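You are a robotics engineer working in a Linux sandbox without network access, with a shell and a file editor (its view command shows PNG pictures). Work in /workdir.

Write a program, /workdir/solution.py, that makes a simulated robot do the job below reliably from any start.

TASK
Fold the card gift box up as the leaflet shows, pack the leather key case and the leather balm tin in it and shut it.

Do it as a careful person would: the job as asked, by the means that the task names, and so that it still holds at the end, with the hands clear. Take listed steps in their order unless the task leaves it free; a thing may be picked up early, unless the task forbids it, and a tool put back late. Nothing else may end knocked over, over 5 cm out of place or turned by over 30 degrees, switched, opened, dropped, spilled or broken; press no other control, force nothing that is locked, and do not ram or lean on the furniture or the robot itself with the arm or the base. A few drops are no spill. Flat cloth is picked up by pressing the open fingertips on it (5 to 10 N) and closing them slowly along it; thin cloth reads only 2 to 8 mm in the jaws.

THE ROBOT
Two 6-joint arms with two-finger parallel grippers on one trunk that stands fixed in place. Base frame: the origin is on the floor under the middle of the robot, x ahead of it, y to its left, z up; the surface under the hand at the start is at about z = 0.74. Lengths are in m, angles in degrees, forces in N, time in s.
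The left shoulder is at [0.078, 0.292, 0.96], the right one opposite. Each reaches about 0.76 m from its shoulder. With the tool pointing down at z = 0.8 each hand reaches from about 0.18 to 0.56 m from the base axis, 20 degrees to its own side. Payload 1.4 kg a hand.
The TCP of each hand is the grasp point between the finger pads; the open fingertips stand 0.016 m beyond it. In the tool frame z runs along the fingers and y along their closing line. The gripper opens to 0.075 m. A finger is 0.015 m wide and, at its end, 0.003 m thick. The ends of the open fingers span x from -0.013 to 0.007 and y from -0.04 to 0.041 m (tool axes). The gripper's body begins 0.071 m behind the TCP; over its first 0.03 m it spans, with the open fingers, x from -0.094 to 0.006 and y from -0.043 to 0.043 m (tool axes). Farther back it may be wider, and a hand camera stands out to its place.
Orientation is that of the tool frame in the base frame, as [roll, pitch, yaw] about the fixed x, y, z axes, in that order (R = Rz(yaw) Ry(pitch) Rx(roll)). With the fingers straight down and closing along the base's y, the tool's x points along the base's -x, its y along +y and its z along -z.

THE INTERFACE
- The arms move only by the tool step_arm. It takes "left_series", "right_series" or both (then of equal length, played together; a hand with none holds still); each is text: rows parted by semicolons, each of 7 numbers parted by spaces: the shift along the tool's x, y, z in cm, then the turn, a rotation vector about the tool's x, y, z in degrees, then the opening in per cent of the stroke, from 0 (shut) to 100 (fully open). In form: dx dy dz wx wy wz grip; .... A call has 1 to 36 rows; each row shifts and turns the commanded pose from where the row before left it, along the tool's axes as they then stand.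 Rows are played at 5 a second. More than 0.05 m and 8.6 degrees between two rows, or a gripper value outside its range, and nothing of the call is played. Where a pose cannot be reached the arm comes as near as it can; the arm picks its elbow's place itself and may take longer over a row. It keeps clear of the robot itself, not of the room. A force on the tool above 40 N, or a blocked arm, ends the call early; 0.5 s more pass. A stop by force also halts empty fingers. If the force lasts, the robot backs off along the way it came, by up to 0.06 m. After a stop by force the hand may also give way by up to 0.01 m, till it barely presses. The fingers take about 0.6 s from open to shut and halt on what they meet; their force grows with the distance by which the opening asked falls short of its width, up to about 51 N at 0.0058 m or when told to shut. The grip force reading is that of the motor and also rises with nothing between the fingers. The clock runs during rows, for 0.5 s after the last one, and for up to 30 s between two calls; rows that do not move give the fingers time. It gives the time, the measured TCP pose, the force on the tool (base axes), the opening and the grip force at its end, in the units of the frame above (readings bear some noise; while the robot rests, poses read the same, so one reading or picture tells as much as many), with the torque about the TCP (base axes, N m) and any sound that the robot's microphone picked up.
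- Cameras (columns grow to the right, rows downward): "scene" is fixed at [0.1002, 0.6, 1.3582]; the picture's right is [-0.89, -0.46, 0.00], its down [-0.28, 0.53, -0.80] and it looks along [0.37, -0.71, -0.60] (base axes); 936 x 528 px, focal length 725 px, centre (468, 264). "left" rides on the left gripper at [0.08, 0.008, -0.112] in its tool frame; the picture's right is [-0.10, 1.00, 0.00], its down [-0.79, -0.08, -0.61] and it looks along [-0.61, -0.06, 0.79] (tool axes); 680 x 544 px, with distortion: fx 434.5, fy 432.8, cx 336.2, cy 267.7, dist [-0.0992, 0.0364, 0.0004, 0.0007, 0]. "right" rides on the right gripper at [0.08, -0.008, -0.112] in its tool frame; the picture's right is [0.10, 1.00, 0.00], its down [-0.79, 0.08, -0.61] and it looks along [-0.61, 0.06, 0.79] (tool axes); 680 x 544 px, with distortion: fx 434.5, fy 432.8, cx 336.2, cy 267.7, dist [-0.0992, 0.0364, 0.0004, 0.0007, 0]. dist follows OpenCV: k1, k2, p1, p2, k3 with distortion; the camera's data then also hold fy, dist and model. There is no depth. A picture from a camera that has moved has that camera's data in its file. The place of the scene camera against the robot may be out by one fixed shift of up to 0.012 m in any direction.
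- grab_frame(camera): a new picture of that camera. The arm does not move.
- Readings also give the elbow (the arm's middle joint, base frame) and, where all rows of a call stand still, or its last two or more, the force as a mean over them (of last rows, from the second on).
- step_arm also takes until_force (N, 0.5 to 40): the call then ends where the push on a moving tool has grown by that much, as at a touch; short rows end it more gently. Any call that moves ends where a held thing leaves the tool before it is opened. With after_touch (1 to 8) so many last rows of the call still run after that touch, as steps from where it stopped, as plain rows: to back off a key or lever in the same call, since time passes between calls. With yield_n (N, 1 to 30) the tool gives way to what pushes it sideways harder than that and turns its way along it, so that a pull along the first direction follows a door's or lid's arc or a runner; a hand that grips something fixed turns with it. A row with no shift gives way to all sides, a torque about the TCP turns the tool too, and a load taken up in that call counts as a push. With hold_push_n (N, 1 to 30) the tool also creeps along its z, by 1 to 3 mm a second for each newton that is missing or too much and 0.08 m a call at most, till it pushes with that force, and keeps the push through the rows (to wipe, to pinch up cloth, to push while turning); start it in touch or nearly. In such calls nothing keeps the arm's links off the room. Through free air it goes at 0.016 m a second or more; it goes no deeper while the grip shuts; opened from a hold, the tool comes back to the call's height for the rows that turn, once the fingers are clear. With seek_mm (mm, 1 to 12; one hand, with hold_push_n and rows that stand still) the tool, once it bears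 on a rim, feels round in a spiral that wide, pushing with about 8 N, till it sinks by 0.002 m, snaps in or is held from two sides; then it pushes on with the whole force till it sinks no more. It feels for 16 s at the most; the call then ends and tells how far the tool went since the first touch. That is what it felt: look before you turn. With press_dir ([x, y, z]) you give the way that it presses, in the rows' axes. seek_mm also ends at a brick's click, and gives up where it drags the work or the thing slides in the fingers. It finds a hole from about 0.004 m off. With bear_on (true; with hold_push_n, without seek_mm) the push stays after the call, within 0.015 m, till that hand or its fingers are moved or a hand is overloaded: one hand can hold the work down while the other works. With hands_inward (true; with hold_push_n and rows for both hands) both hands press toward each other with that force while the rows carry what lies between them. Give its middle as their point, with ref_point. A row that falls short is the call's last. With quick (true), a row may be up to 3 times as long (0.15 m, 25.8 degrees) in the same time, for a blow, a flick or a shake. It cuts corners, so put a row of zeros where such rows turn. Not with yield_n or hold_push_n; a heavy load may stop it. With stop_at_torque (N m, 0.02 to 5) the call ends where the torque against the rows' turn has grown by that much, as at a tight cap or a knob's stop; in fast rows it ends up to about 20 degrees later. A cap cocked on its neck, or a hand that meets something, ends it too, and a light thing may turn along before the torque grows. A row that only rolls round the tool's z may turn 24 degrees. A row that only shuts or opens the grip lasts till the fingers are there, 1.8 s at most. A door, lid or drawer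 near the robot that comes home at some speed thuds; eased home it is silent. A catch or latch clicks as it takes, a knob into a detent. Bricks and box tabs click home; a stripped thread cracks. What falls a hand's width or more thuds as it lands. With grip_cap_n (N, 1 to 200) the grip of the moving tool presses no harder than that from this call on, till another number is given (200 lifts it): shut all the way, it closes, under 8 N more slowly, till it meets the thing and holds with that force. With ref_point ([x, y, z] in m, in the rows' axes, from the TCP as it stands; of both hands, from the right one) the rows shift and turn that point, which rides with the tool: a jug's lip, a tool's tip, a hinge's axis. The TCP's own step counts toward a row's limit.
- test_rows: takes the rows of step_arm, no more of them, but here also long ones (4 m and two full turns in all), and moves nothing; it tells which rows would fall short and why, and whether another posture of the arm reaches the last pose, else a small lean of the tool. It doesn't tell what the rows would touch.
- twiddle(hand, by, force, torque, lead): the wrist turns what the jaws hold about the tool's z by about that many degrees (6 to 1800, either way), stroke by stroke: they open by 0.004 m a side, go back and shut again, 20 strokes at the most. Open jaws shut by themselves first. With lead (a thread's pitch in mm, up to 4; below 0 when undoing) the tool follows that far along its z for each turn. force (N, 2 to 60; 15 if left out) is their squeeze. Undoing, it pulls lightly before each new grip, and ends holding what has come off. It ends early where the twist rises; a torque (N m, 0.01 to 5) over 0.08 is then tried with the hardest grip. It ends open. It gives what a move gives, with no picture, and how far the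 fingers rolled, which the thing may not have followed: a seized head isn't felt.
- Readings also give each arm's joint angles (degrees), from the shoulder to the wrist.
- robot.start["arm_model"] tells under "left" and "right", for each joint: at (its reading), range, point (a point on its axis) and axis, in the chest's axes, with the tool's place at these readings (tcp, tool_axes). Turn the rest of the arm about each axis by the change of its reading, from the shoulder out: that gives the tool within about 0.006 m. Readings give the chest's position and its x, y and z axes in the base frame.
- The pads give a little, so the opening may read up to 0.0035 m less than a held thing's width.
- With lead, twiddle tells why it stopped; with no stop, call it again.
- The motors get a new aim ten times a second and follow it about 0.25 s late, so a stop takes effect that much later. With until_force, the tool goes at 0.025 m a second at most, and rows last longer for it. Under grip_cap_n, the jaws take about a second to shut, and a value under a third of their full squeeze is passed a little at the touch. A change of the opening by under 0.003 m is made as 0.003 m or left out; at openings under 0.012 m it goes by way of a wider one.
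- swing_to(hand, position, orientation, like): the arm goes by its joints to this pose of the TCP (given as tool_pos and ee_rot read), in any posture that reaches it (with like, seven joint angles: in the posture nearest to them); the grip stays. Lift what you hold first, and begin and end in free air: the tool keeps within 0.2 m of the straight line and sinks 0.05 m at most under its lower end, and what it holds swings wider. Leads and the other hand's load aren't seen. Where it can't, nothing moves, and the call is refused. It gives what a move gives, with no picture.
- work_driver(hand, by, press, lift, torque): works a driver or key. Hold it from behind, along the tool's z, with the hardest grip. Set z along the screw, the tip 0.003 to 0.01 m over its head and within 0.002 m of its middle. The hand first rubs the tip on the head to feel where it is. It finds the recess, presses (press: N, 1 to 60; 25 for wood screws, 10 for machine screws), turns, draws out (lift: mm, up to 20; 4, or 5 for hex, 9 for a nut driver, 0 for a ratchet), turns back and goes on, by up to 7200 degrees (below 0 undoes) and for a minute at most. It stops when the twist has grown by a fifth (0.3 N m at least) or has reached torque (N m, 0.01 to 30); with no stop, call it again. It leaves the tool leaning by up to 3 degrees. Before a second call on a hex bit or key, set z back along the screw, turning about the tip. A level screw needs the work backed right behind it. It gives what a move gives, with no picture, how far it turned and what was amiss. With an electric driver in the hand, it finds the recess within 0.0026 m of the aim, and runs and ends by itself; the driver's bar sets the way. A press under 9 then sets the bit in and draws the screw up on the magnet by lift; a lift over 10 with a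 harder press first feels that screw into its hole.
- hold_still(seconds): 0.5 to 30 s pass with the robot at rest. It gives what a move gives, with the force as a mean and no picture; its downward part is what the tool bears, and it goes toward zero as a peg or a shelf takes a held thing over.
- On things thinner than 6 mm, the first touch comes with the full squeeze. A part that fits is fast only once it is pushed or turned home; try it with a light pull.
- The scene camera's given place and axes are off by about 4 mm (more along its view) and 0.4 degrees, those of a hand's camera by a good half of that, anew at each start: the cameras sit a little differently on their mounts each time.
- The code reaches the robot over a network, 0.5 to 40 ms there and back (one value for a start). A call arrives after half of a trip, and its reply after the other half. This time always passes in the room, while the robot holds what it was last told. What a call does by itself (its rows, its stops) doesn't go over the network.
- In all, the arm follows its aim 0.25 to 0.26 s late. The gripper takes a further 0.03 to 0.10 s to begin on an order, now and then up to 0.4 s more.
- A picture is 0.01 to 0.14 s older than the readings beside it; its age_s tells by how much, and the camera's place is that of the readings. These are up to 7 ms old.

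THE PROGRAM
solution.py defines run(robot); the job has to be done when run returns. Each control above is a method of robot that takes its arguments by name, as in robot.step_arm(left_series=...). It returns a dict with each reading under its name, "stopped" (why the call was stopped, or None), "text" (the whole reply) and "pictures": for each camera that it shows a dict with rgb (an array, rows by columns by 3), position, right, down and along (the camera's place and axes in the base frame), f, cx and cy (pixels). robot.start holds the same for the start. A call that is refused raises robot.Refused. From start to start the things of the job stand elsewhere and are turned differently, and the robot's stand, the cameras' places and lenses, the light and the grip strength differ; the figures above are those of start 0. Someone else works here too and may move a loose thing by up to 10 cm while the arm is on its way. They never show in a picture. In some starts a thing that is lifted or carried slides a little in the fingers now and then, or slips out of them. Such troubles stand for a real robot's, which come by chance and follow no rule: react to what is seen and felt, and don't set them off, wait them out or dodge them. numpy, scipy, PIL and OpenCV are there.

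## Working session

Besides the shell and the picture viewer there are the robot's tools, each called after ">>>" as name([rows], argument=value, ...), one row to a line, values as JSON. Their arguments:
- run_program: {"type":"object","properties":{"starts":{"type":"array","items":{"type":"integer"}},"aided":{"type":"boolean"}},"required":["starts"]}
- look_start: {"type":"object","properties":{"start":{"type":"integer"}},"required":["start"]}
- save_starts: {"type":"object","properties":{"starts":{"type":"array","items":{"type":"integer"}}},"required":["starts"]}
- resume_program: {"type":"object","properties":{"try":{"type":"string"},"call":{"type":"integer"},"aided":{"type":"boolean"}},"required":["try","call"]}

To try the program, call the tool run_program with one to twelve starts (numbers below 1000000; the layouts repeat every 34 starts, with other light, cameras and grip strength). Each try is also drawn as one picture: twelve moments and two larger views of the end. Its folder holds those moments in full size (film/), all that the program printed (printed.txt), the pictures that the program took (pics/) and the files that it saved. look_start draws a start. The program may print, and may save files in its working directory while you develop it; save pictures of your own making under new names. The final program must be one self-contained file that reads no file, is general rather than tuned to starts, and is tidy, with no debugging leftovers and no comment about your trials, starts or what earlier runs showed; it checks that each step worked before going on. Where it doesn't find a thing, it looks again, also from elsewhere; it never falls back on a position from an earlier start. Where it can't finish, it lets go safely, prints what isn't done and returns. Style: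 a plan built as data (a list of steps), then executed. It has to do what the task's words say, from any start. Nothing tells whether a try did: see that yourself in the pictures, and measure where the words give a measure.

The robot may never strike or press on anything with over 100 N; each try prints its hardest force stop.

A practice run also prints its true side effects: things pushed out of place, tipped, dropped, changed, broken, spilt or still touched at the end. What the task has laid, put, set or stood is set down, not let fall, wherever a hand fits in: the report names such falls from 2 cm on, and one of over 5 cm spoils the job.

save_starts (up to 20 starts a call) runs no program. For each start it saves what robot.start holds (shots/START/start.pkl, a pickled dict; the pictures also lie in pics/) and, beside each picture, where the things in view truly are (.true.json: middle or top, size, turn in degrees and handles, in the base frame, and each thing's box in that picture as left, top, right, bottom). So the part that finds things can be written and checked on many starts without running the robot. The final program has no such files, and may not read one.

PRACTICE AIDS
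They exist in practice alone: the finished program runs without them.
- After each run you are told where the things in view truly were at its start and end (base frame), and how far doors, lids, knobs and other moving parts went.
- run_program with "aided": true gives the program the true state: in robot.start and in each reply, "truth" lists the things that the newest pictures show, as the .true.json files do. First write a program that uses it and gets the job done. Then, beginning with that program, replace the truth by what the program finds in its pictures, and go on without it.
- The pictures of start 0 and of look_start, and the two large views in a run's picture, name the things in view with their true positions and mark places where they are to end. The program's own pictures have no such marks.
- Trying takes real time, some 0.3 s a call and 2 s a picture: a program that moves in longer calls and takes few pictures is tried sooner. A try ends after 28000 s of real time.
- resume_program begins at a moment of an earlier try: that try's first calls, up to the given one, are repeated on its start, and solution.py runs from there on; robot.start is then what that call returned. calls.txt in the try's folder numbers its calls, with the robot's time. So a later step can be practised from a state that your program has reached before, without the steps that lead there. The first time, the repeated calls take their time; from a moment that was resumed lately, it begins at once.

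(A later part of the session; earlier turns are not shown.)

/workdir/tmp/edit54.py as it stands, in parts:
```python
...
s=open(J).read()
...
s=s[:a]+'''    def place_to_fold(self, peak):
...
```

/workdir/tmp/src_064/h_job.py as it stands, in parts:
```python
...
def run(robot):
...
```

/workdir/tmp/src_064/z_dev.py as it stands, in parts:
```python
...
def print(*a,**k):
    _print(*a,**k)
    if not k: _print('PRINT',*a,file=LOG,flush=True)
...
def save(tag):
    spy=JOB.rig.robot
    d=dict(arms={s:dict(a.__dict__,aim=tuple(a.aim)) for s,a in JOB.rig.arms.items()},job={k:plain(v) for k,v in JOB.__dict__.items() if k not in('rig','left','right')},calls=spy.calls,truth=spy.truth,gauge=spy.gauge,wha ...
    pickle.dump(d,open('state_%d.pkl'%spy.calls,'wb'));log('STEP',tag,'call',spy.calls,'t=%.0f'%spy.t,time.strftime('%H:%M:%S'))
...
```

>>> run_program(starts=[1000,1001,1002,1003,1004,1005,1006,1007,1008,1009,1010,1011])

```text
start 1000: the program ran to its end; ended at 1079 s after 423 calls; force stops 0; side effects: none; picture: runs/064_start1000/film.png
truly, at the start (base frame, m): card gift box middle [0.431, -0.07, 0.741], turned -174.0 degrees; leather key case middle [0.534, 0.201, 0.75], turned 120.0 degrees; card gift box inside top [0.431, -0.072, 0.743], turned -174.0 degrees; leather balm tin middle [0.417, 0.195, 0.75], turned -72.0 degrees; card gift box lid flap middle [0.459, -0.33, 0.741], turned to 0.0 degrees (shut 90.0, open 0.0); card gift box right lid wing middle [0.35, -0.262, 0.741], turned to 0.0 degrees (shut 90.0, open 0.0); card gift box lid middle [0.45, -0.248, 0.741], turned to -0.0 degrees (shut 90.0, open 0.0); card gift box right back ear middle [0.329, -0.173, 0.741], turned to 0.0 degrees (shut 90.0, open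 0.0); card gift box left lid wing middle [0.551, -0.241, 0.741], turned to 0.0 degrees (shut 90.0, open 0.0); card gift box back wall middle [0.441, -0.162, 0.741], turned to -0.0 degrees (shut 90.0, open 0.0); card gift box left back ear middle [0.552, -0.149, 0.741], turned to 0.0 degrees (shut 90.0, open 0.0)
truly, at the end (base frame, m): card gift box middle [0.41, 0.014, 0.741], turned -179.0 degrees; card gift box right front ear middle [0.351, 0.076, 0.767], turned to 89.6 degrees (shut 90.0, open 0.0); card gift box wall top middle [0.409, 0.077, 0.792], turned to 94.0 degrees (shut 90.0, open 0.0); card gift box front wall middle [0.409, 0.08, 0.767], turned to 89.5 degrees (shut 90.0, open 0.0)
truly, parts that move: card gift box lid flap turns from 90 (shut) to 0 (open) degrees: 0 at the start, 0 to 118.7 on the way, 86.5 at the end; card gift box right lid wing turns from 90 (shut) to 0 (open) degrees: 0 at the start, 0 to 160.9 on the way, 93.4 at the end; card gift box lid turns from 90 (shut) to 0 (open) degrees: -0 at the start, -1.9 to 93.2 on the way, 93.2 at the end; card gift box right back ear turns from 90 (shut) to 0 (open) degrees: 0 at the start, -27.8 to 155.9 on the way, 89.5 at the end; card gift box left lid wing turns from 90 (shut) to 0 (open) degrees: 0 at the start, 0 to 162 on the way, 94.6 at the end; card gift box back wall turns from 90 (shut) to 0 (open) degrees: -0 at the start, -0.9 to 90.5 on the way, 87.6 at the end; card gift box left back ear turns from 90 (shut) to 0 (open) degrees: 0 at the start, -27.8 to 150.9 on the way, 89.5 at the end; card gift box right side turns from 90 (shut) to 0 (open) degrees: -0 at the start, -0 to 147.9 on the way, 89.8 at the end
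Trying to pack the balm tin: a finger has landed on the balm tin
The box is folded, packed and shut.

start 1001: the program ran to its end; ended at 1082 s after 422 calls; force stops 0; side effects: none; picture: runs/064_start1001/film.png
truly, at the start (base frame, m): card gift box middle [0.46, -0.148, 0.741], turned -153.0 degrees; leather key case middle [0.514, 0.144, 0.75], turned 115.0 degrees; card gift box inside top [0.46, -0.149, 0.743], turned -153.0 degrees; leather balm tin middle [0.392, 0.195, 0.75], turned -76.0 degrees; card gift box right front ear middle [0.318, -0.117, 0.741], turned to -0.0 degrees (shut 90.0, open 0.0); card gift box right side middle [0.36, -0.199, 0.741], turned to -0.0 degrees (shut 90.0, open 0.0); card gift box inner wall middle [0.391, -0.015, 0.741], turned to -0.0 degrees (shut 90.0, open 0.0); card gift box front wall middle [0.417, -0.066, 0.741], turned to -0.0 degrees (shut 90.0, open 0.0); card gift box wall top middle [0.404, -0.04, 0.741], turned to -0.0 degrees (shut 90.0, open 0.0); card gift box left front ear middle [0.516, -0.014, 0.741], turned to -0.0 degrees (shut 90.0, open 0.0); card gift box right back ear middle [0.402, -0.281, 0.741], turned to 0.0 degrees (shut 90.0, open 0.0); card gift box back wall middle [0.502, -0.23, 0.741], turned to -0.0 degrees (shut 90.0, open 0.0); card gift box left side middle [0.559, -0.096, 0.741], turned to -0.0 degrees (shut 90.0, open 0.0); card gift box right lid wing middle [0.454, -0.356, 0.741], turned to 0.0 degrees (shut 90.0, open 0.0); card gift box left back ear middle [0.601, -0.178, 0.741], turned to 0.0 degrees (shut 90.0, open 0.0); card gift box lid middle [0.542, -0.307, 0.741], turned to -0.0 degrees (shut 90.0, open 0.0)
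truly, at the end (base frame, m): card gift box middle [0.396, 0.022, 0.741], turned -179.0 degrees; card gift box right front ear middle [0.338, 0.085, 0.767], turned to 89.6 degrees (shut 90.0, open 0.0); card gift box wall top middle [0.395, 0.086, 0.792], turned to 91.8 degrees (shut 90.0, open 0.0); card gift box front wall middle [0.395, 0.089, 0.767], turned to 89.4 degrees (shut 90.0, open 0.0)
truly, parts that move: card gift box right front ear turns from 90 (shut) to 0 (open) degrees: -0 at the start, -23.4 to 152.6 on the way, 89.6 at the end; card gift box right side turns from 90 (shut) to 0 (open) degrees: -0 at the start, -0 to 146.6 on the way, 89.8 at the end; card gift box inner wall turns from 90 (shut) to 0 (open) degrees: -0 at the start, -0 to 108.8 on the way, 87.4 at the end; card gift box front wall turns from 90 (shut) to 0 (open) degrees: -0 at the start, -1.5 to 90.4 on the way, 89.4 at the end; card gift box wall top turns from 90 (shut) to 0 (open) degrees: -0 at the start, -0.2 to 97.3 on the way, 91.8 at the end; card gift box left front ear turns from 90 (shut) to 0 (open) degrees: -0 at the start, -29.2 to 145.2 on the way, 89.6 at the end; card gift box right back ear turns from 90 (shut) to 0 (open) degrees: 0 at the start, -23.7 to 155 on the way, 89.7 at the end; card gift box back wall turns from 90 (shut) to 0 (open) degrees: -0 at the start, -1.9 to 90.5 on the way, 87.6 at the end
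The box is folded, packed and shut.

start 1002: the program ran to its end; ended at 988 s after 393 calls; force stops 0; side effects: none; picture: runs/064_start1002/film.png
truly, at the start (base frame, m): card gift box middle [0.35, -0.06, 0.741], turned 157.0 degrees; leather key case middle [0.453, 0.205, 0.75], turned 30.0 degrees; card gift box inside top [0.349, -0.062, 0.743], turned 157.0 degrees; leather balm tin middle [0.35, 0.193, 0.75], turned -74.0 degrees; card gift box lid flap middle [0.246, -0.301, 0.741], turned to 0.0 degrees (shut 90.0, open 0.0); card gift box right front ear middle [0.283, 0.069, 0.741], turned to -0.0 degrees (shut 90.0, open 0.0); card gift box inner wall middle [0.409, 0.077, 0.741], turned to -0.0 degrees (shut 90.0, open 0.0); card gift box wall top middle [0.397, 0.051, 0.741], turned to -0.0 degrees (shut 90.0, open 0.0); card gift box left lid wing middle [0.371, -0.268, 0.741], turned to 0.0 degrees (shut 90.0, open 0.0); card gift box front wall middle [0.386, 0.024, 0.741], turned to -0.0 degrees (shut 90.0, open 0.0); card gift box lid middle [0.279, -0.225, 0.741], turned to 0.0 degrees (shut 90.0, open 0.0); card gift box right side middle [0.246, -0.016, 0.741], turned to -0.0 degrees (shut 90.0, open 0.0); card gift box right lid wing middle [0.185, -0.188, 0.741], turned to 0.0 degrees (shut 90.0, open 0.0); card gift box left back ear middle [0.416, -0.189, 0.741], turned to 0.0 degrees (shut 90.0, open 0.0); card gift box left front ear middle [0.489, -0.02, 0.741], turned to -0.0 degrees (shut 90.0, open 0.0); card gift box back wall middle [0.313, -0.145, 0.741], turned to -0.0 degrees (shut 90.0, open 0.0)
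truly, at the end (base frame, m): card gift box middle [0.393, 0.012, 0.741], turned -179.0 degrees; card gift box right front ear middle [0.335, 0.075, 0.767], turned to 89.6 degrees (shut 90.0, open 0.0); card gift box wall top middle [0.392, 0.076, 0.792], turned to 91.0 degrees (shut 90.0, open 0.0); card gift box front wall middle [0.392, 0.079, 0.767], turned to 89.4 degrees (shut 90.0, open 0.0); card gift box inner wall middle [0.392, 0.072, 0.767], turned to 88.2 degrees (shut 90.0, open 0.0)
truly, parts that move: card gift box lid flap turns from 90 (shut) to 0 (open) degrees: 0 at the start, 0 to 122 on the way, 86.3 at the end; card gift box right front ear turns from 90 (shut) to 0 (open) degrees: -0 at the start, -26 to 152.3 on the way, 89.6 at the end; card gift box inner wall turns from 90 (shut) to 0 (open) degrees: -0 at the start, -0 to 109.9 on the way, 88.2 at the end; card gift box wall top turns from 90 (shut) to 0 (open) degrees: -0 at the start, -0.2 to 97.5 on the way, 91 at the end; card gift box left lid wing turns from 90 (shut) to 0 (open) degrees: 0 at the start, 0 to 158.5 on the way, 92.6 at the end; card gift box front wall turns from 90 (shut) to 0 (open) degrees: -0 at the start, -2.4 to 90.4 on the way, 89.4 at the end; card gift box lid turns from 90 (shut) to 0 (open) degrees: 0 at the start, -1.9 to 93.5 on the way, 93.5 at the end; card gift box right side turns from 90 (shut) to 0 (open) degrees: -0 at the start, -0 to 147.5 on the way, 89.7 at the end
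The box is folded, packed and shut.

start 1003: the program ran to its end; ended at 1031 s after 394 calls; force stops 0; side effects: none; picture: runs/064_start1003/film.png
truly, at the start (base frame, m): card gift box middle [0.435, -0.008, 0.741], turned 175.0 degrees; leather key case middle [0.573, 0.26, 0.75], turned -68.0 degrees; card gift box inside top [0.435, -0.01, 0.743], turned 175.0 degrees; leather balm tin middle [0.423, 0.246, 0.75], turned -89.0 degrees; card gift box right back ear middle [0.315, -0.09, 0.741], turned to 0.0 degrees (shut 90.0, open 0.0); card gift box right side middle [0.323, 0.002, 0.741], turned to -0.0 degrees (shut 90.0, open 0.0); card gift box right lid wing middle [0.319, -0.181, 0.741], turned to 0.0 degrees (shut 90.0, open 0.0); card gift box right front ear middle [0.331, 0.094, 0.741], turned to -0.0 degrees (shut 90.0, open 0.0); card gift box back wall middle [0.427, -0.1, 0.741], turned to -0.0 degrees (shut 90.0, open 0.0); card gift box lid middle [0.419, -0.187, 0.741], turned to -0.0 degrees (shut 90.0, open 0.0); card gift box front wall middle [0.443, 0.084, 0.741], turned to -0.0 degrees (shut 90.0, open 0.0); card gift box wall top middle [0.446, 0.113, 0.741], turned to -0.0 degrees (shut 90.0, open 0.0); card gift box inner wall middle [0.448, 0.141, 0.741], turned to -0.0 degrees (shut 90.0, open 0.0); card gift box lid flap middle [0.412, -0.269, 0.741], turned to 0.0 degrees (shut 90.0, open 0.0); card gift box left back ear middle [0.539, -0.109, 0.741], turned to 0.0 degrees (shut 90.0, open 0.0); card gift box left side middle [0.547, -0.018, 0.741], turned to -0.0 degrees (shut 90.0, open 0.0)
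truly, at the end (base frame, m): card gift box middle [0.389, 0.013, 0.741], turned -180.0 degrees; card gift box right front ear middle [0.332, 0.076, 0.767], turned to 89.6 degrees (shut 90.0, open 0.0); card gift box wall top middle [0.389, 0.076, 0.792], turned to 93.0 degrees (shut 90.0, open 0.0); card gift box front wall middle [0.389, 0.08, 0.767], turned to 89.5 degrees (shut 90.0, open 0.0); card gift box inner wall middle [0.389, 0.073, 0.767], turned to 86.2 degrees (shut 90.0, open 0.0)
truly, parts that move: card gift box right back ear turns from 90 (shut) to 0 (open) degrees: 0 at the start, -27.8 to 155.4 on the way, 89.5 at the end; card gift box right side turns from 90 (shut) to 0 (open) degrees: -0 at the start, -0 to 147.9 on the way, 89.8 at the end; card gift box right lid wing turns from 90 (shut) to 0 (open) degrees: 0 at the start, 0 to 161 on the way, 93.8 at the end; card gift box right front ear turns from 90 (shut) to 0 (open) degrees: -0 at the start, -27.4 to 152.6 on the way, 89.6 at the end; card gift box back wall turns from 90 (shut) to 0 (open) degrees: -0 at the start, -1 to 90.5 on the way, 87.6 at the end; card gift box lid turns from 90 (shut) to 0 (open) degrees: -0 at the start, -1.6 to 93.9 on the way, 93.9 at the end; card gift box front wall turns from 90 (shut) to 0 (open) degrees: -0 at the start, -2.1 to 90.4 on the way, 89.5 at the end; card gift box wall top turns from 90 (shut) to 0 (open) degrees: -0 at the start, -0.3 to 97.4 on the way, 93 at the end
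The box is folded, packed and shut.

start 1004: the program ran to its end; ended at 1027 s after 390 calls; force stops 0; side effects: none; picture: runs/064_start1004/film.png
truly, at the start (base frame, m): card gift box middle [0.475, -0.043, 0.741], turned -175.0 degrees; leather key case middle [0.587, 0.223, 0.75], turned 161.0 degrees; card gift box inside top [0.475, -0.045, 0.743], turned -175.0 degrees; leather balm tin middle [0.428, 0.226, 0.75], turned -55.0 degrees; card gift box lid flap middle [0.498, -0.304, 0.741], turned to 0.0 degrees (shut 90.0, open 0.0); card gift box right lid wing middle [0.39, -0.234, 0.741], turned to 0.0 degrees (shut 90.0, open 0.0); card gift box lid middle [0.49, -0.222, 0.741], turned to -0.0 degrees (shut 90.0, open 0.0); card gift box left lid wing middle [0.591, -0.216, 0.741], turned to 0.0 degrees (shut 90.0, open 0.0); card gift box back wall middle [0.483, -0.135, 0.741], turned to -0.0 degrees (shut 90.0, open 0.0)
truly, at the end (base frame, m): card gift box middle [0.393, 0.023, 0.741], turned -180.0 degrees; card gift box right front ear middle [0.336, 0.086, 0.767], turned to 89.6 degrees (shut 90.0, open 0.0); card gift box wall top middle [0.393, 0.086, 0.792], turned to 94.5 degrees (shut 90.0, open 0.0); card gift box front wall middle [0.393, 0.09, 0.767], turned to 89.5 degrees (shut 90.0, open 0.0)
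truly, parts that move: card gift box lid flap turns from 90 (shut) to 0 (open) degrees: 0 at the start, 0 to 116.8 on the way, 86.2 at the end; card gift box right lid wing turns from 90 (shut) to 0 (open) degrees: 0 at the start, 0 to 161.1 on the way, 93.6 at the end; card gift box lid turns from 90 (shut) to 0 (open) degrees: -0 at the start, -0.4 to 93.5 on the way, 93.5 at the end; card gift box left lid wing turns from 90 (shut) to 0 (open) degrees: 0 at the start, 0 to 159.4 on the way, 90.6 at the end; card gift box back wall turns from 90 (shut) to 0 (open) degrees: -0 at the start, -2 to 90.5 on the way, 87.6 at the end; card gift box inner wall turns from 90 (shut) to 0 (open) degrees: -0 at the start, -0 to 99.5 on the way, 84.7 at the end; card gift box right side turns from 90 (shut) to 0 (open) degrees: -0 at the start, -0 to 147.4 on the way, 89.8 at the end; card gift box right front ear turns from 90 (shut) to 0 (open) degrees: -0 at the start, -25.7 to 152.3 on the way, 89.6 at the end
The box is folded, packed and shut.

start 1005: the program ran to its end; ended at 1041 s after 418 calls; force stops 0; side effects: none; picture: runs/064_start1005/film.png
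truly, at the start (base frame, m): card gift box middle [0.429, -0.101, 0.741], turned -150.0 degrees; leather key case middle [0.566, 0.169, 0.75], turned -83.0 degrees; card gift box inside top [0.43, -0.103, 0.743], turned -150.0 degrees; leather balm tin middle [0.43, 0.129, 0.75], turned -94.0 degrees; card gift box right lid wing middle [0.434, -0.31, 0.741], turned to 0.0 degrees (shut 90.0, open 0.0); card gift box right back ear middle [0.379, -0.237, 0.741], turned to 0.0 degrees (shut 90.0, open 0.0); card gift box lid flap middle [0.562, -0.327, 0.741], turned to 0.0 degrees (shut 90.0, open 0.0); card gift box lid middle [0.52, -0.256, 0.741], turned to -0.0 degrees (shut 90.0, open 0.0); card gift box right side middle [0.332, -0.158, 0.741], turned to -0.0 degrees (shut 90.0, open 0.0); card gift box back wall middle [0.476, -0.181, 0.741], turned to -0.0 degrees (shut 90.0, open 0.0)
truly, at the end (base frame, m): card gift box middle [0.398, 0.019, 0.741], turned 180.0 degrees; card gift box inside top [0.398, 0.018, 0.743], turned 180.0 degrees; card gift box right front ear middle [0.341, 0.083, 0.767], turned to 89.6 degrees (shut 90.0, open 0.0); card gift box wall top middle [0.398, 0.083, 0.792], turned to 91.2 degrees (shut 90.0, open 0.0); card gift box front wall middle [0.398, 0.086, 0.767], turned to 89.4 degrees (shut 90.0, open 0.0); card gift box inner wall middle [0.398, 0.079, 0.767], turned to 88.0 degrees (shut 90.0, open 0.0)
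truly, parts that move: card gift box right lid wing turns from 90 (shut) to 0 (open) degrees: 0 at the start, 0 to 160.4 on the way, 93.1 at the end; card gift box right back ear turns from 90 (shut) to 0 (open) degrees: 0 at the start, -26.1 to 156.1 on the way, 89.5 at the end; card gift box lid flap turns from 90 (shut) to 0 (open) degrees: 0 at the start, 0 to 119.9 on the way, 85.6 at the end; card gift box lid turns from 90 (shut) to 0 (open) degrees: -0 at the start, -1 to 94.1 on the way, 94.1 at the end; card gift box right side turns from 90 (shut) to 0 (open) degrees: -0 at the start, -0 to 147.4 on the way, 89.7 at the end; card gift box back wall turns from 90 (shut) to 0 (open) degrees: -0 at the start, -1.4 to 90.5 on the way, 87.7 at the end; card gift box right front ear turns from 90 (shut) to 0 (open) degrees: -0 at the start, -25.8 to 152.8 on the way, 89.6 at the end; card gift box inner wall turns from 90 (shut) to 0 (open) degrees: -0 at the start, -0 to 100.8 on the way, 88 at the end
The box is folded, packed and shut.

start 1006: the program ran to its end; ended at 984 s after 381 calls; force stops 0; side effects: none; picture: runs/064_start1006/film.png
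truly, at the start (base frame, m): card gift box middle [0.326, -0.162, 0.741], turned 147.0 degrees; leather key case middle [0.457, 0.083, 0.75], turned 175.0 degrees; card gift box inside top [0.325, -0.164, 0.743], turned 147.0 degrees; leather balm tin middle [0.341, 0.088, 0.75], turned -109.0 degrees; card gift box right front ear middle [0.282, -0.024, 0.741], turned to -0.0 degrees (shut 90.0, open 0.0); card gift box inner wall middle [0.407, -0.037, 0.741], turned to -0.0 degrees (shut 90.0, open 0.0); card gift box wall top middle [0.391, -0.061, 0.741], turned to -0.0 degrees (shut 90.0, open 0.0); card gift box back wall middle [0.276, -0.24, 0.741], turned to -0.0 degrees (shut 90.0, open 0.0); card gift box front wall middle [0.376, -0.085, 0.741], turned to -0.0 degrees (shut 90.0, open 0.0); card gift box left back ear middle [0.37, -0.3, 0.741], turned to 0.0 degrees (shut 90.0, open 0.0); card gift box left side middle [0.42, -0.223, 0.741], turned to -0.0 degrees (shut 90.0, open 0.0); card gift box lid middle [0.228, -0.313, 0.741], turned to -0.0 degrees (shut 90.0, open 0.0); card gift box right side middle [0.231, -0.102, 0.741], turned to -0.0 degrees (shut 90.0, open 0.0); card gift box left lid wing middle [0.312, -0.37, 0.741], turned to 0.0 degrees (shut 90.0, open 0.0); card gift box left front ear middle [0.47, -0.145, 0.741], turned to -0.0 degrees (shut 90.0, open 0.0); card gift box lid flap middle [0.184, -0.382, 0.741], turned to 0.0 degrees (shut 90.0, open 0.0)
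truly, at the end (base frame, m): card gift box middle [0.381, 0.016, 0.741], turned -179.0 degrees; card gift box right front ear middle [0.323, 0.078, 0.767], turned to 89.6 degrees (shut 90.0, open 0.0); card gift box wall top middle [0.38, 0.079, 0.793], turned to 90.5 degrees (shut 90.0, open 0.0); card gift box front wall middle [0.38, 0.082, 0.767], turned to 89.4 degrees (shut 90.0, open 0.0); card gift box inner wall middle [0.38, 0.075, 0.767], turned to 88.7 degrees (shut 90.0, open 0.0); card gift box lid flap middle [0.38, 0.071, 0.77], turned to 86.6 degrees (shut 90.0, open 0.0); card gift box right back ear middle [0.323, -0.049, 0.767], turned to 89.5 degrees (shut 90.0, open 0.0)
truly, parts that move: card gift box right front ear turns from 90 (shut) to 0 (open) degrees: -0 at the start, -24.9 to 152.5 on the way, 89.6 at the end; card gift box inner wall turns from 90 (shut) to 0 (open) degrees: -0 at the start, -0 to 107.8 on the way, 88.7 at the end; card gift box wall top turns from 90 (shut) to 0 (open) degrees: -0 at the start, -0.1 to 97.5 on the way, 90.5 at the end; card gift box back wall turns from 90 (shut) to 0 (open) degrees: -0 at the start, -1.5 to 90.5 on the way, 87.6 at the end; card gift box front wall turns from 90 (shut) to 0 (open) degrees: -0 at the start, -2.5 to 90.5 on the way, 89.4 at the end; card gift box left back ear turns from 90 (shut) to 0 (open) degrees: 0 at the start, -28.6 to 149.1 on the way, 89.5 at the end; card gift box left side turns from 90 (shut) to 0 (open) degrees: -0 at the start, -0 to 148.7 on the way, 89.8 at the end; card gift box lid turns from 90 (shut) to 0 (open) degrees: -0 at the start, -1.4 to 93.1 on the way, 93.1 at the end
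The box is folded, packed and shut.

start 1007: the program ran to its end; ended at 998 s after 387 calls; force stops 0; side effects: none; picture: runs/064_start1007/film.png
truly, at the start (base frame, m): card gift box middle [0.39, -0.143, 0.741], turned 158.0 degrees; leather key case middle [0.486, 0.19, 0.75], turned -92.0 degrees; card gift box inside top [0.39, -0.145, 0.743], turned 158.0 degrees; leather balm tin middle [0.388, 0.19, 0.75], turned -87.0 degrees; card gift box right side middle [0.286, -0.102, 0.741], turned to -0.0 degrees (shut 90.0, open 0.0); card gift box right back ear middle [0.252, -0.188, 0.741], turned to 0.0 degrees (shut 90.0, open 0.0); card gift box back wall middle [0.356, -0.229, 0.741], turned to -0.0 degrees (shut 90.0, open 0.0); card gift box right front ear middle [0.32, -0.016, 0.741], turned to -0.0 degrees (shut 90.0, open 0.0); card gift box front wall middle [0.424, -0.058, 0.741], turned to -0.0 degrees (shut 90.0, open 0.0); card gift box wall top middle [0.435, -0.031, 0.741], turned to -0.0 degrees (shut 90.0, open 0.0); card gift box right lid wing middle [0.23, -0.276, 0.741], turned to 0.0 degrees (shut 90.0, open 0.0); card gift box lid middle [0.325, -0.31, 0.741], turned to -0.0 degrees (shut 90.0, open 0.0); card gift box inner wall middle [0.445, -0.004, 0.741], turned to -0.0 degrees (shut 90.0, open 0.0); card gift box left side middle [0.495, -0.185, 0.741], turned to -0.0 degrees (shut 90.0, open 0.0); card gift box left back ear middle [0.461, -0.27, 0.741], turned to 0.0 degrees (shut 90.0, open 0.0); card gift box left front ear middle [0.528, -0.098, 0.741], turned to -0.0 degrees (shut 90.0, open 0.0)
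truly, at the end (base frame, m): card gift box middle [0.399, 0.014, 0.741], turned -179.0 degrees; card gift box right front ear middle [0.341, 0.076, 0.767], turned to 89.6 degrees (shut 90.0, open 0.0); card gift box wall top middle [0.398, 0.077, 0.792], turned to 90.7 degrees (shut 90.0, open 0.0); card gift box front wall middle [0.398, 0.081, 0.767], turned to 89.4 degrees (shut 90.0, open 0.0)
truly, parts that move: card gift box right side turns from 90 (shut) to 0 (open) degrees: -0 at the start, -0 to 147.7 on the way, 89.8 at the end; card gift box right back ear turns from 90 (shut) to 0 (open) degrees: 0 at the start, -27.1 to 155.8 on the way, 89.6 at the end; card gift box back wall turns from 90 (shut) to 0 (open) degrees: -0 at the start, -1.2 to 90.5 on the way, 87.6 at the end; card gift box right front ear turns from 90 (shut) to 0 (open) degrees: -0 at the start, -26.8 to 152.6 on the way, 89.6 at the end; card gift box front wall turns from 90 (shut) to 0 (open) degrees: -0 at the start, -2.6 to 90.5 on the way, 89.4 at the end; card gift box wall top turns from 90 (shut) to 0 (open) degrees: -0 at the start, -0.1 to 97.6 on the way, 90.7 at the end; card gift box right lid wing turns from 90 (shut) to 0 (open) degrees: 0 at the start, 0 to 158 on the way, 91.2 at the end; card gift box lid turns from 90 (shut) to 0 (open) degrees: -0 at the start, -0.7 to 93.1 on the way, 93.1 at the end
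The box is folded, packed and shut.

start 1008: the program ran to its end; ended at 1126 s after 435 calls; force stops 1, the hardest at 40 N; side effects: none; picture: runs/064_start1008/film.png
truly, at the start (base frame, m): card gift box middle [0.458, -0.222, 0.741], turned -155.0 degrees; leather key case middle [0.59, 0.088, 0.75], turned -56.0 degrees; card gift box inside top [0.459, -0.223, 0.743], turned -155.0 degrees; leather balm tin middle [0.489, 0.077, 0.75], turned -74.0 degrees; card gift box right front ear middle [0.317, -0.186, 0.741], turned to -0.0 degrees (shut 90.0, open 0.0); card gift box right side middle [0.357, -0.27, 0.741], turned to -0.0 degrees (shut 90.0, open 0.0); card gift box front wall middle [0.419, -0.138, 0.741], turned to -0.0 degrees (shut 90.0, open 0.0); card gift box wall top middle [0.406, -0.112, 0.741], turned to -0.0 degrees (shut 90.0, open 0.0); card gift box right back ear middle [0.396, -0.353, 0.741], turned to 0.0 degrees (shut 90.0, open 0.0); card gift box inner wall middle [0.394, -0.087, 0.741], turned to -0.0 degrees (shut 90.0, open 0.0); card gift box back wall middle [0.498, -0.305, 0.741], turned to -0.0 degrees (shut 90.0, open 0.0); card gift box left front ear middle [0.52, -0.09, 0.741], turned to -0.0 degrees (shut 90.0, open 0.0); card gift box right lid wing middle [0.445, -0.43, 0.741], turned to 0.0 degrees (shut 90.0, open 0.0); card gift box left side middle [0.56, -0.174, 0.741], turned to -0.0 degrees (shut 90.0, open 0.0); card gift box lid middle [0.535, -0.384, 0.741], turned to -0.0 degrees (shut 90.0, open 0.0); card gift box left back ear middle [0.599, -0.257, 0.741], turned to 0.0 degrees (shut 90.0, open 0.0)
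truly, at the end (base frame, m): card gift box middle [0.402, 0.016, 0.741], turned -179.0 degrees; card gift box right front ear middle [0.343, 0.078, 0.767], turned to 89.6 degrees (shut 90.0, open 0.0); card gift box wall top middle [0.4, 0.08, 0.793], turned to 90.3 degrees (shut 90.0, open 0.0); card gift box front wall middle [0.4, 0.083, 0.767], turned to 89.4 degrees (shut 90.0, open 0.0)
truly, parts that move: card gift box right front ear turns from 90 (shut) to 0 (open) degrees: -0 at the start, -25.5 to 152.5 on the way, 89.6 at the end; card gift box right side turns from 90 (shut) to 0 (open) degrees: -0 at the start, -0 to 147.3 on the way, 89.7 at the end; card gift box front wall turns from 90 (shut) to 0 (open) degrees: -0 at the start, -1.2 to 90.4 on the way, 89.4 at the end; card gift box wall top turns from 90 (shut) to 0 (open) degrees: -0 at the start, -0.3 to 97.4 on the way, 90.3 at the end; card gift box right back ear turns from 90 (shut) to 0 (open) degrees: 0 at the start, -25.8 to 156.2 on the way, 89.5 at the end; card gift box inner wall turns from 90 (shut) to 0 (open) degrees: -0 at the start, -0.1 to 110.8 on the way, 88.9 at the end; card gift box back wall turns from 90 (shut) to 0 (open) degrees: -0 at the start, -1.4 to 90.5 on the way, 87.6 at the end; card gift box left front ear turns from 90 (shut) to 0 (open) degrees: -0 at the start, -27.8 to 143.9 on the way, 89.6 at the end
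Trying to fold the near wing: the robot stopped early (stopped in row 15 (right hand): the force on the tool passed its limit at 40 N (the readings are from after the stop); the commanded pose is now the measured one)
The box is folded, packed and shut.

start 1009: the program ran to its end; ended at 1011 s after 395 calls; force stops 0; side effects: none; picture: runs/064_start1009/film.png
truly, at the start (base frame, m): card gift box middle [0.363, -0.088, 0.741], turned 9.0 degrees; leather key case middle [0.464, 0.281, 0.75], turned -162.0 degrees; card gift box inside top [0.363, -0.086, 0.743], turned 9.0 degrees; leather balm tin middle [0.325, 0.278, 0.75], turned -61.0 degrees; card gift box lid flap middle [0.32, 0.17, 0.741], turned to 0.0 degrees (shut 90.0, open 0.0); card gift box lid middle [0.334, 0.089, 0.741], turned to -0.0 degrees (shut 90.0, open 0.0); card gift box inner wall middle [0.387, -0.236, 0.741], turned to -0.0 degrees (shut 90.0, open 0.0); card gift box right lid wing middle [0.433, 0.108, 0.741], turned to 0.0 degrees (shut 90.0, open 0.0); card gift box left lid wing middle [0.234, 0.075, 0.741], turned to 0.0 degrees (shut 90.0, open 0.0); card gift box wall top middle [0.383, -0.208, 0.741], turned to -0.0 degrees (shut 90.0, open 0.0); card gift box back wall middle [0.348, 0.003, 0.741], turned to -0.0 degrees (shut 90.0, open 0.0); card gift box left front ear middle [0.268, -0.198, 0.741], turned to -0.0 degrees (shut 90.0, open 0.0); card gift box front wall middle [0.378, -0.179, 0.741], turned to -0.0 degrees (shut 90.0, open 0.0); card gift box right back ear middle [0.458, 0.021, 0.741], turned to 0.0 degrees (shut 90.0, open 0.0); card gift box left back ear middle [0.237, -0.016, 0.741], turned to 0.0 degrees (shut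 90.0, open 0.0); card gift box right front ear middle [0.489, -0.161, 0.741], turned to -0.0 degrees (shut 90.0, open 0.0)
truly, at the end (base frame, m): card gift box middle [0.383, 0.014, 0.741], turned -180.0 degrees; card gift box right front ear middle [0.325, 0.077, 0.767], turned to 89.6 degrees (shut 90.0, open 0.0); card gift box wall top middle [0.383, 0.077, 0.792], turned to 91.1 degrees (shut 90.0, open 0.0); card gift box front wall middle [0.383, 0.081, 0.767], turned to 89.4 degrees (shut 90.0, open 0.0); card gift box inner wall middle [0.383, 0.073, 0.767], turned to 88.1 degrees (shut 90.0, open 0.0)
truly, parts that move: card gift box lid flap turns from 90 (shut) to 0 (open) degrees: 0 at the start, 0 to 113 on the way, 86.3 at the end; card gift box lid turns from 90 (shut) to 0 (open) degrees: -0 at the start, -1.5 to 93.4 on the way, 93.4 at the end; card gift box inner wall turns from 90 (shut) to 0 (open) degrees: -0 at the start, -0.1 to 101.9 on the way, 88.1 at the end; card gift box right lid wing turns from 90 (shut) to 0 (open) degrees: 0 at the start, 0 to 161.5 on the way, 94.2 at the end; card gift box left lid wing turns from 90 (shut) to 0 (open) degrees: 0 at the start, 0 to 158.8 on the way, 92 at the end; card gift box wall top turns from 90 (shut) to 0 (open) degrees: -0 at the start, -0.1 to 97.5 on the way, 91.1 at the end; card gift box back wall turns from 90 (shut) to 0 (open) degrees: -0 at the start, -0.7 to 90.5 on the way, 87.6 at the end; card gift box left front ear turns from 90 (shut) to 0 (open) degrees: -0 at the start, -25.6 to 141.3 on the way, 89.6 at the end
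The box is folded, packed and shut.

start 1010: the program ran to its end; ended at 1072 s after 409 calls; force stops 0; side effects: none; picture: runs/064_start1010/film.png
truly, at the start (base frame, m): card gift box middle [0.5, -0.179, 0.741], turned -156.0 degrees; leather key case middle [0.592, 0.123, 0.75], turned -72.0 degrees; card gift box inside top [0.501, -0.18, 0.743], turned -156.0 degrees; leather balm tin middle [0.492, 0.094, 0.75], turned -81.0 degrees; card gift box right front ear middle [0.36, -0.141, 0.741], turned to -0.0 degrees (shut 90.0, open 0.0); card gift box right side middle [0.398, -0.225, 0.741], turned to -0.0 degrees (shut 90.0, open 0.0); card gift box front wall middle [0.462, -0.095, 0.741], turned to -0.0 degrees (shut 90.0, open 0.0); card gift box right back ear middle [0.436, -0.308, 0.741], turned to 0.0 degrees (shut 90.0, open 0.0); card gift box wall top middle [0.45, -0.068, 0.741], turned to -0.0 degrees (shut 90.0, open 0.0); card gift box inner wall middle [0.438, -0.042, 0.741], turned to -0.0 degrees (shut 90.0, open 0.0); card gift box back wall middle [0.538, -0.263, 0.741], turned to -0.0 degrees (shut 90.0, open 0.0); card gift box right lid wing middle [0.484, -0.386, 0.741], turned to 0.0 degrees (shut 90.0, open 0.0); card gift box left front ear middle [0.564, -0.048, 0.741], turned to -0.0 degrees (shut 90.0, open 0.0); card gift box left side middle [0.602, -0.132, 0.741], turned to -0.0 degrees (shut 90.0, open 0.0); card gift box lid middle [0.574, -0.342, 0.741], turned to -0.0 degrees (shut 90.0, open 0.0); card gift box left back ear middle [0.64, -0.216, 0.741], turned to 0.0 degrees (shut 90.0, open 0.0)
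truly, at the end (base frame, m): card gift box middle [0.4, 0.019, 0.741], turned -179.0 degrees; card gift box right front ear middle [0.342, 0.081, 0.767], turned to 89.6 degrees (shut 90.0, open 0.0); card gift box wall top middle [0.399, 0.082, 0.792], turned to 91.6 degrees (shut 90.0, open 0.0); card gift box front wall middle [0.399, 0.086, 0.767], turned to 89.4 degrees (shut 90.0, open 0.0)
truly, parts that move: card gift box right front ear turns from 90 (shut) to 0 (open) degrees: -0 at the start, -26.4 to 152.9 on the way, 89.6 at the end; card gift box right side turns from 90 (shut) to 0 (open) degrees: -0 at the start, -0 to 147.6 on the way, 89.8 at the end; card gift box front wall turns from 90 (shut) to 0 (open) degrees: -0 at the start, -1.6 to 90.4 on the way, 89.4 at the end; card gift box right back ear turns from 90 (shut) to 0 (open) degrees: 0 at the start, -26.8 to 155.4 on the way, 89.5 at the end; card gift box wall top turns from 90 (shut) to 0 (open) degrees: -0 at the start, -0.2 to 97.6 on the way, 91.6 at the end; card gift box inner wall turns from 90 (shut) to 0 (open) degrees: -0 at the start, -0 to 108.4 on the way, 87.6 at the end; card gift box back wall turns from 90 (shut) to 0 (open) degrees: -0 at the start, -1.3 to 90.5 on the way, 87.6 at the end; card gift box right lid wing turns from 90 (shut) to 0 (open) degrees: 0 at the start, 0 to 158.6 on the way, 89.5 at the end
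The box is folded, packed and shut.

start 1011: the program ran to its end; ended at 1130 s after 447 calls; force stops 0; side effects: none; picture: runs/064_start1011/film.png
truly, at the start (base frame, m): card gift box middle [0.49, -0.078, 0.741], turned 150.0 degrees; leather key case middle [0.626, 0.16, 0.75], turned 65.0 degrees; card gift box inside top [0.489, -0.079, 0.743], turned 150.0 degrees; leather balm tin middle [0.534, 0.166, 0.75], turned -91.0 degrees; card gift box lid flap middle [0.361, -0.305, 0.741], turned to 0.0 degrees (shut 90.0, open 0.0); card gift box lid middle [0.402, -0.234, 0.741], turned to -0.0 degrees (shut 90.0, open 0.0); card gift box right lid wing middle [0.312, -0.187, 0.741], turned to 0.0 degrees (shut 90.0, open 0.0); card gift box left lid wing middle [0.488, -0.286, 0.741], turned to 0.0 degrees (shut 90.0, open 0.0); card gift box back wall middle [0.445, -0.158, 0.741], turned to -0.0 degrees (shut 90.0, open 0.0); card gift box right back ear middle [0.347, -0.102, 0.741], turned to 0.0 degrees (shut 90.0, open 0.0); card gift box left back ear middle [0.542, -0.213, 0.741], turned to 0.0 degrees (shut 90.0, open 0.0)
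truly, at the end (base frame, m): card gift box middle [0.407, 0.012, 0.741], turned -179.0 degrees; card gift box right front ear middle [0.349, 0.075, 0.767], turned to 89.6 degrees (shut 90.0, open 0.0); card gift box wall top middle [0.406, 0.076, 0.792], turned to 90.8 degrees (shut 90.0, open 0.0)
truly, parts that move: card gift box lid flap turns from 90 (shut) to 0 (open) degrees: 0 at the start, 0 to 118.4 on the way, 85.9 at the end; card gift box lid turns from 90 (shut) to 0 (open) degrees: -0 at the start, -1.6 to 93.8 on the way, 93.8 at the end; card gift box right lid wing turns from 90 (shut) to 0 (open) degrees: 0 at the start, 0 to 161.3 on the way, 94.2 at the end; card gift box left lid wing turns from 90 (shut) to 0 (open) degrees: 0 at the start, 0 to 162 on the way, 93.9 at the end; card gift box back wall turns from 90 (shut) to 0 (open) degrees: -0 at the start, -1.1 to 90.5 on the way, 87.6 at the end; card gift box right back ear turns from 90 (shut) to 0 (open) degrees: 0 at the start, -26.2 to 155.8 on the way, 89.5 at the end; card gift box left back ear turns from 90 (shut) to 0 (open) degrees: 0 at the start, -27 to 145.7 on the way, 89.5 at the end; card gift box right front ear turns from 90 (shut) to 0 (open) degrees: -0 at the start, -25.9 to 152.1 on the way, 89.6 at the end
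Trying to fold one side up: the robot stopped early (stopped in row 18 (right hand): the arm was blocked (hand on something outside); the commanded pose is now the measured one)
Trying to fold one side up: the robot stopped early (stopped in row 18 (right hand): the arm was blocked (hand on something outside); the commanded pose is now the measured one)
The box is folded, packed and shut.
```

View /workdir/runs/064_start1000/film.png

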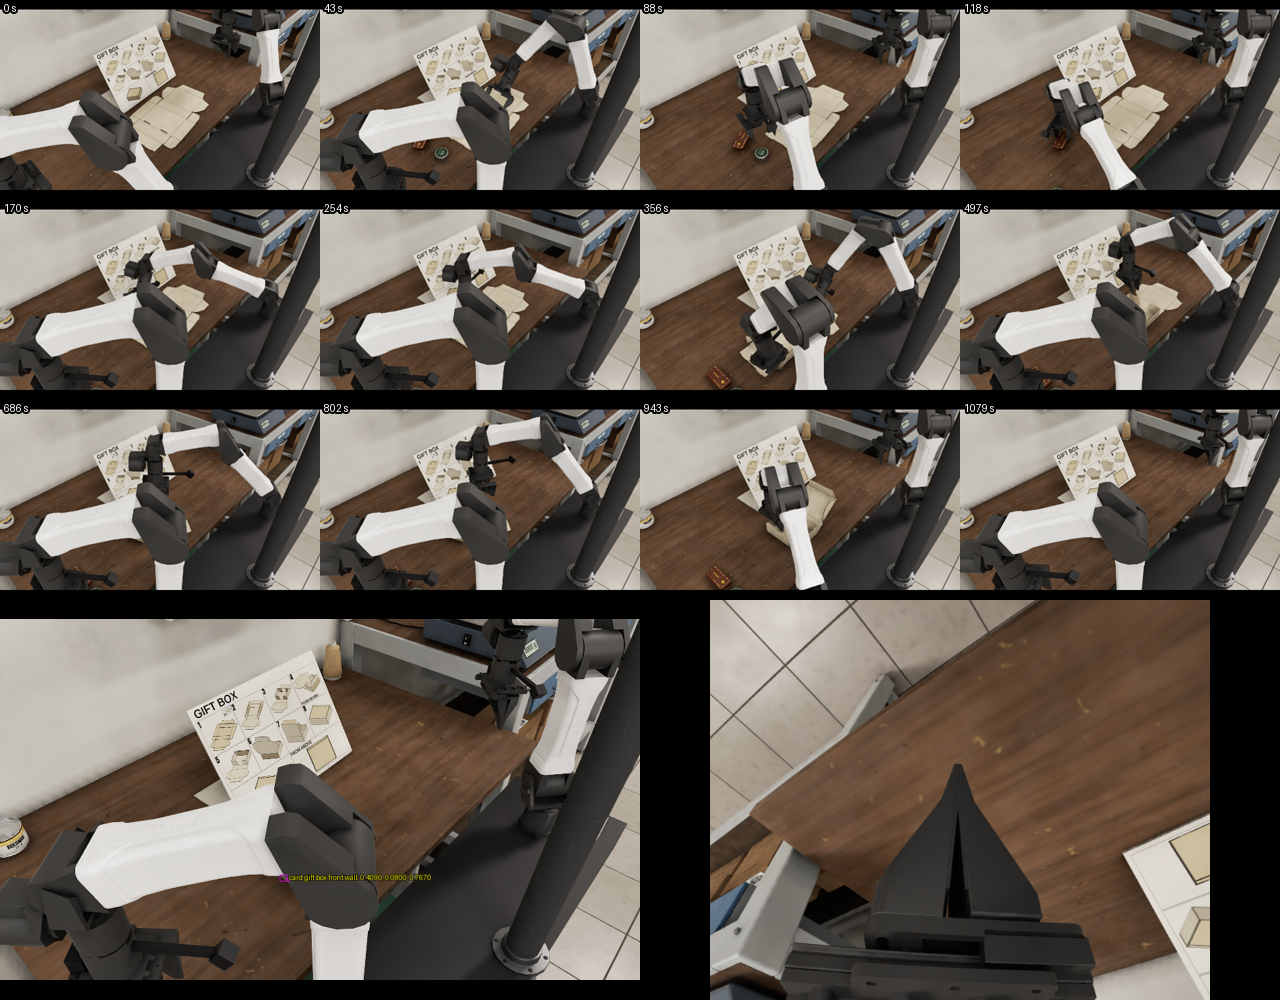

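```bash
cd /workdir && ls runs/064_start1000 runs/064_start1000/film && ls runs/064_start1000/pics | tail -12 && tail -5 runs/064_start1000/calls.txt | cut -c1-200; python3 -c "
from PIL import Image
print(Image.open('runs/064_start1000/film.png').size)"
```

```text
runs/064_start1000:
calls.txt
film
film.png
pics
printed.txt
solution.py

runs/064_start1000/film:
00_0s.png
01_43s.png
02_88s.png
03_118s.png
04_170s.png
05_254s.png
06_356s.png
07_497s.png
08_686s.png
09_802s.png
10_943s.png
11_1079s.png
427_left.json
427_left.png
440_left.json
440_left.png
442_left.json
442_left.png
452_left.json
452_left.png
454_left.json
454_left.png
470_left.json
470_left.png
419 1071.3 s step_arm
420 1072.3 s step_arm
421 1073.2 s step_arm
422 1074.3 s step_arm
423 1078.5 s step_arm
(1280, 1000)
```

```bash
cd /workdir && cat > dev/ends.py <<'E'
"""Montage of the last picture before shutting and the last picture of each try of a run."""
import sys,glob
from PIL import Image,ImageDraw
D=sorted(glob.glob('/workdir/runs/%s_*'%sys.argv[1]));W,H=340,272
M=Image.new('RGB',(W*6,H*((len(D)+2)//3)))
for i,d in enumerate(D):
    P=sorted(glob.glob(d+'/pics/*.png'),key=lambda p:int(p.split('/')[-1].split('_')[0]))
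    for k,p in enumerate(P[-2:]):
        im=Image.open(p).convert('RGB').resize((W,H));ImageDraw.Draw(im).text((4,4),d.split('start')[1]+' '+p.split('/')[-1],fill=(255,255,0))
        M.paste(im,((i%3*2+k)*W,i//3*H))
M.save('/workdir/tmp/ends_%s.png'%sys.argv[1])
E
python3 dev/ends.py 064
```

```text
(no output)
```

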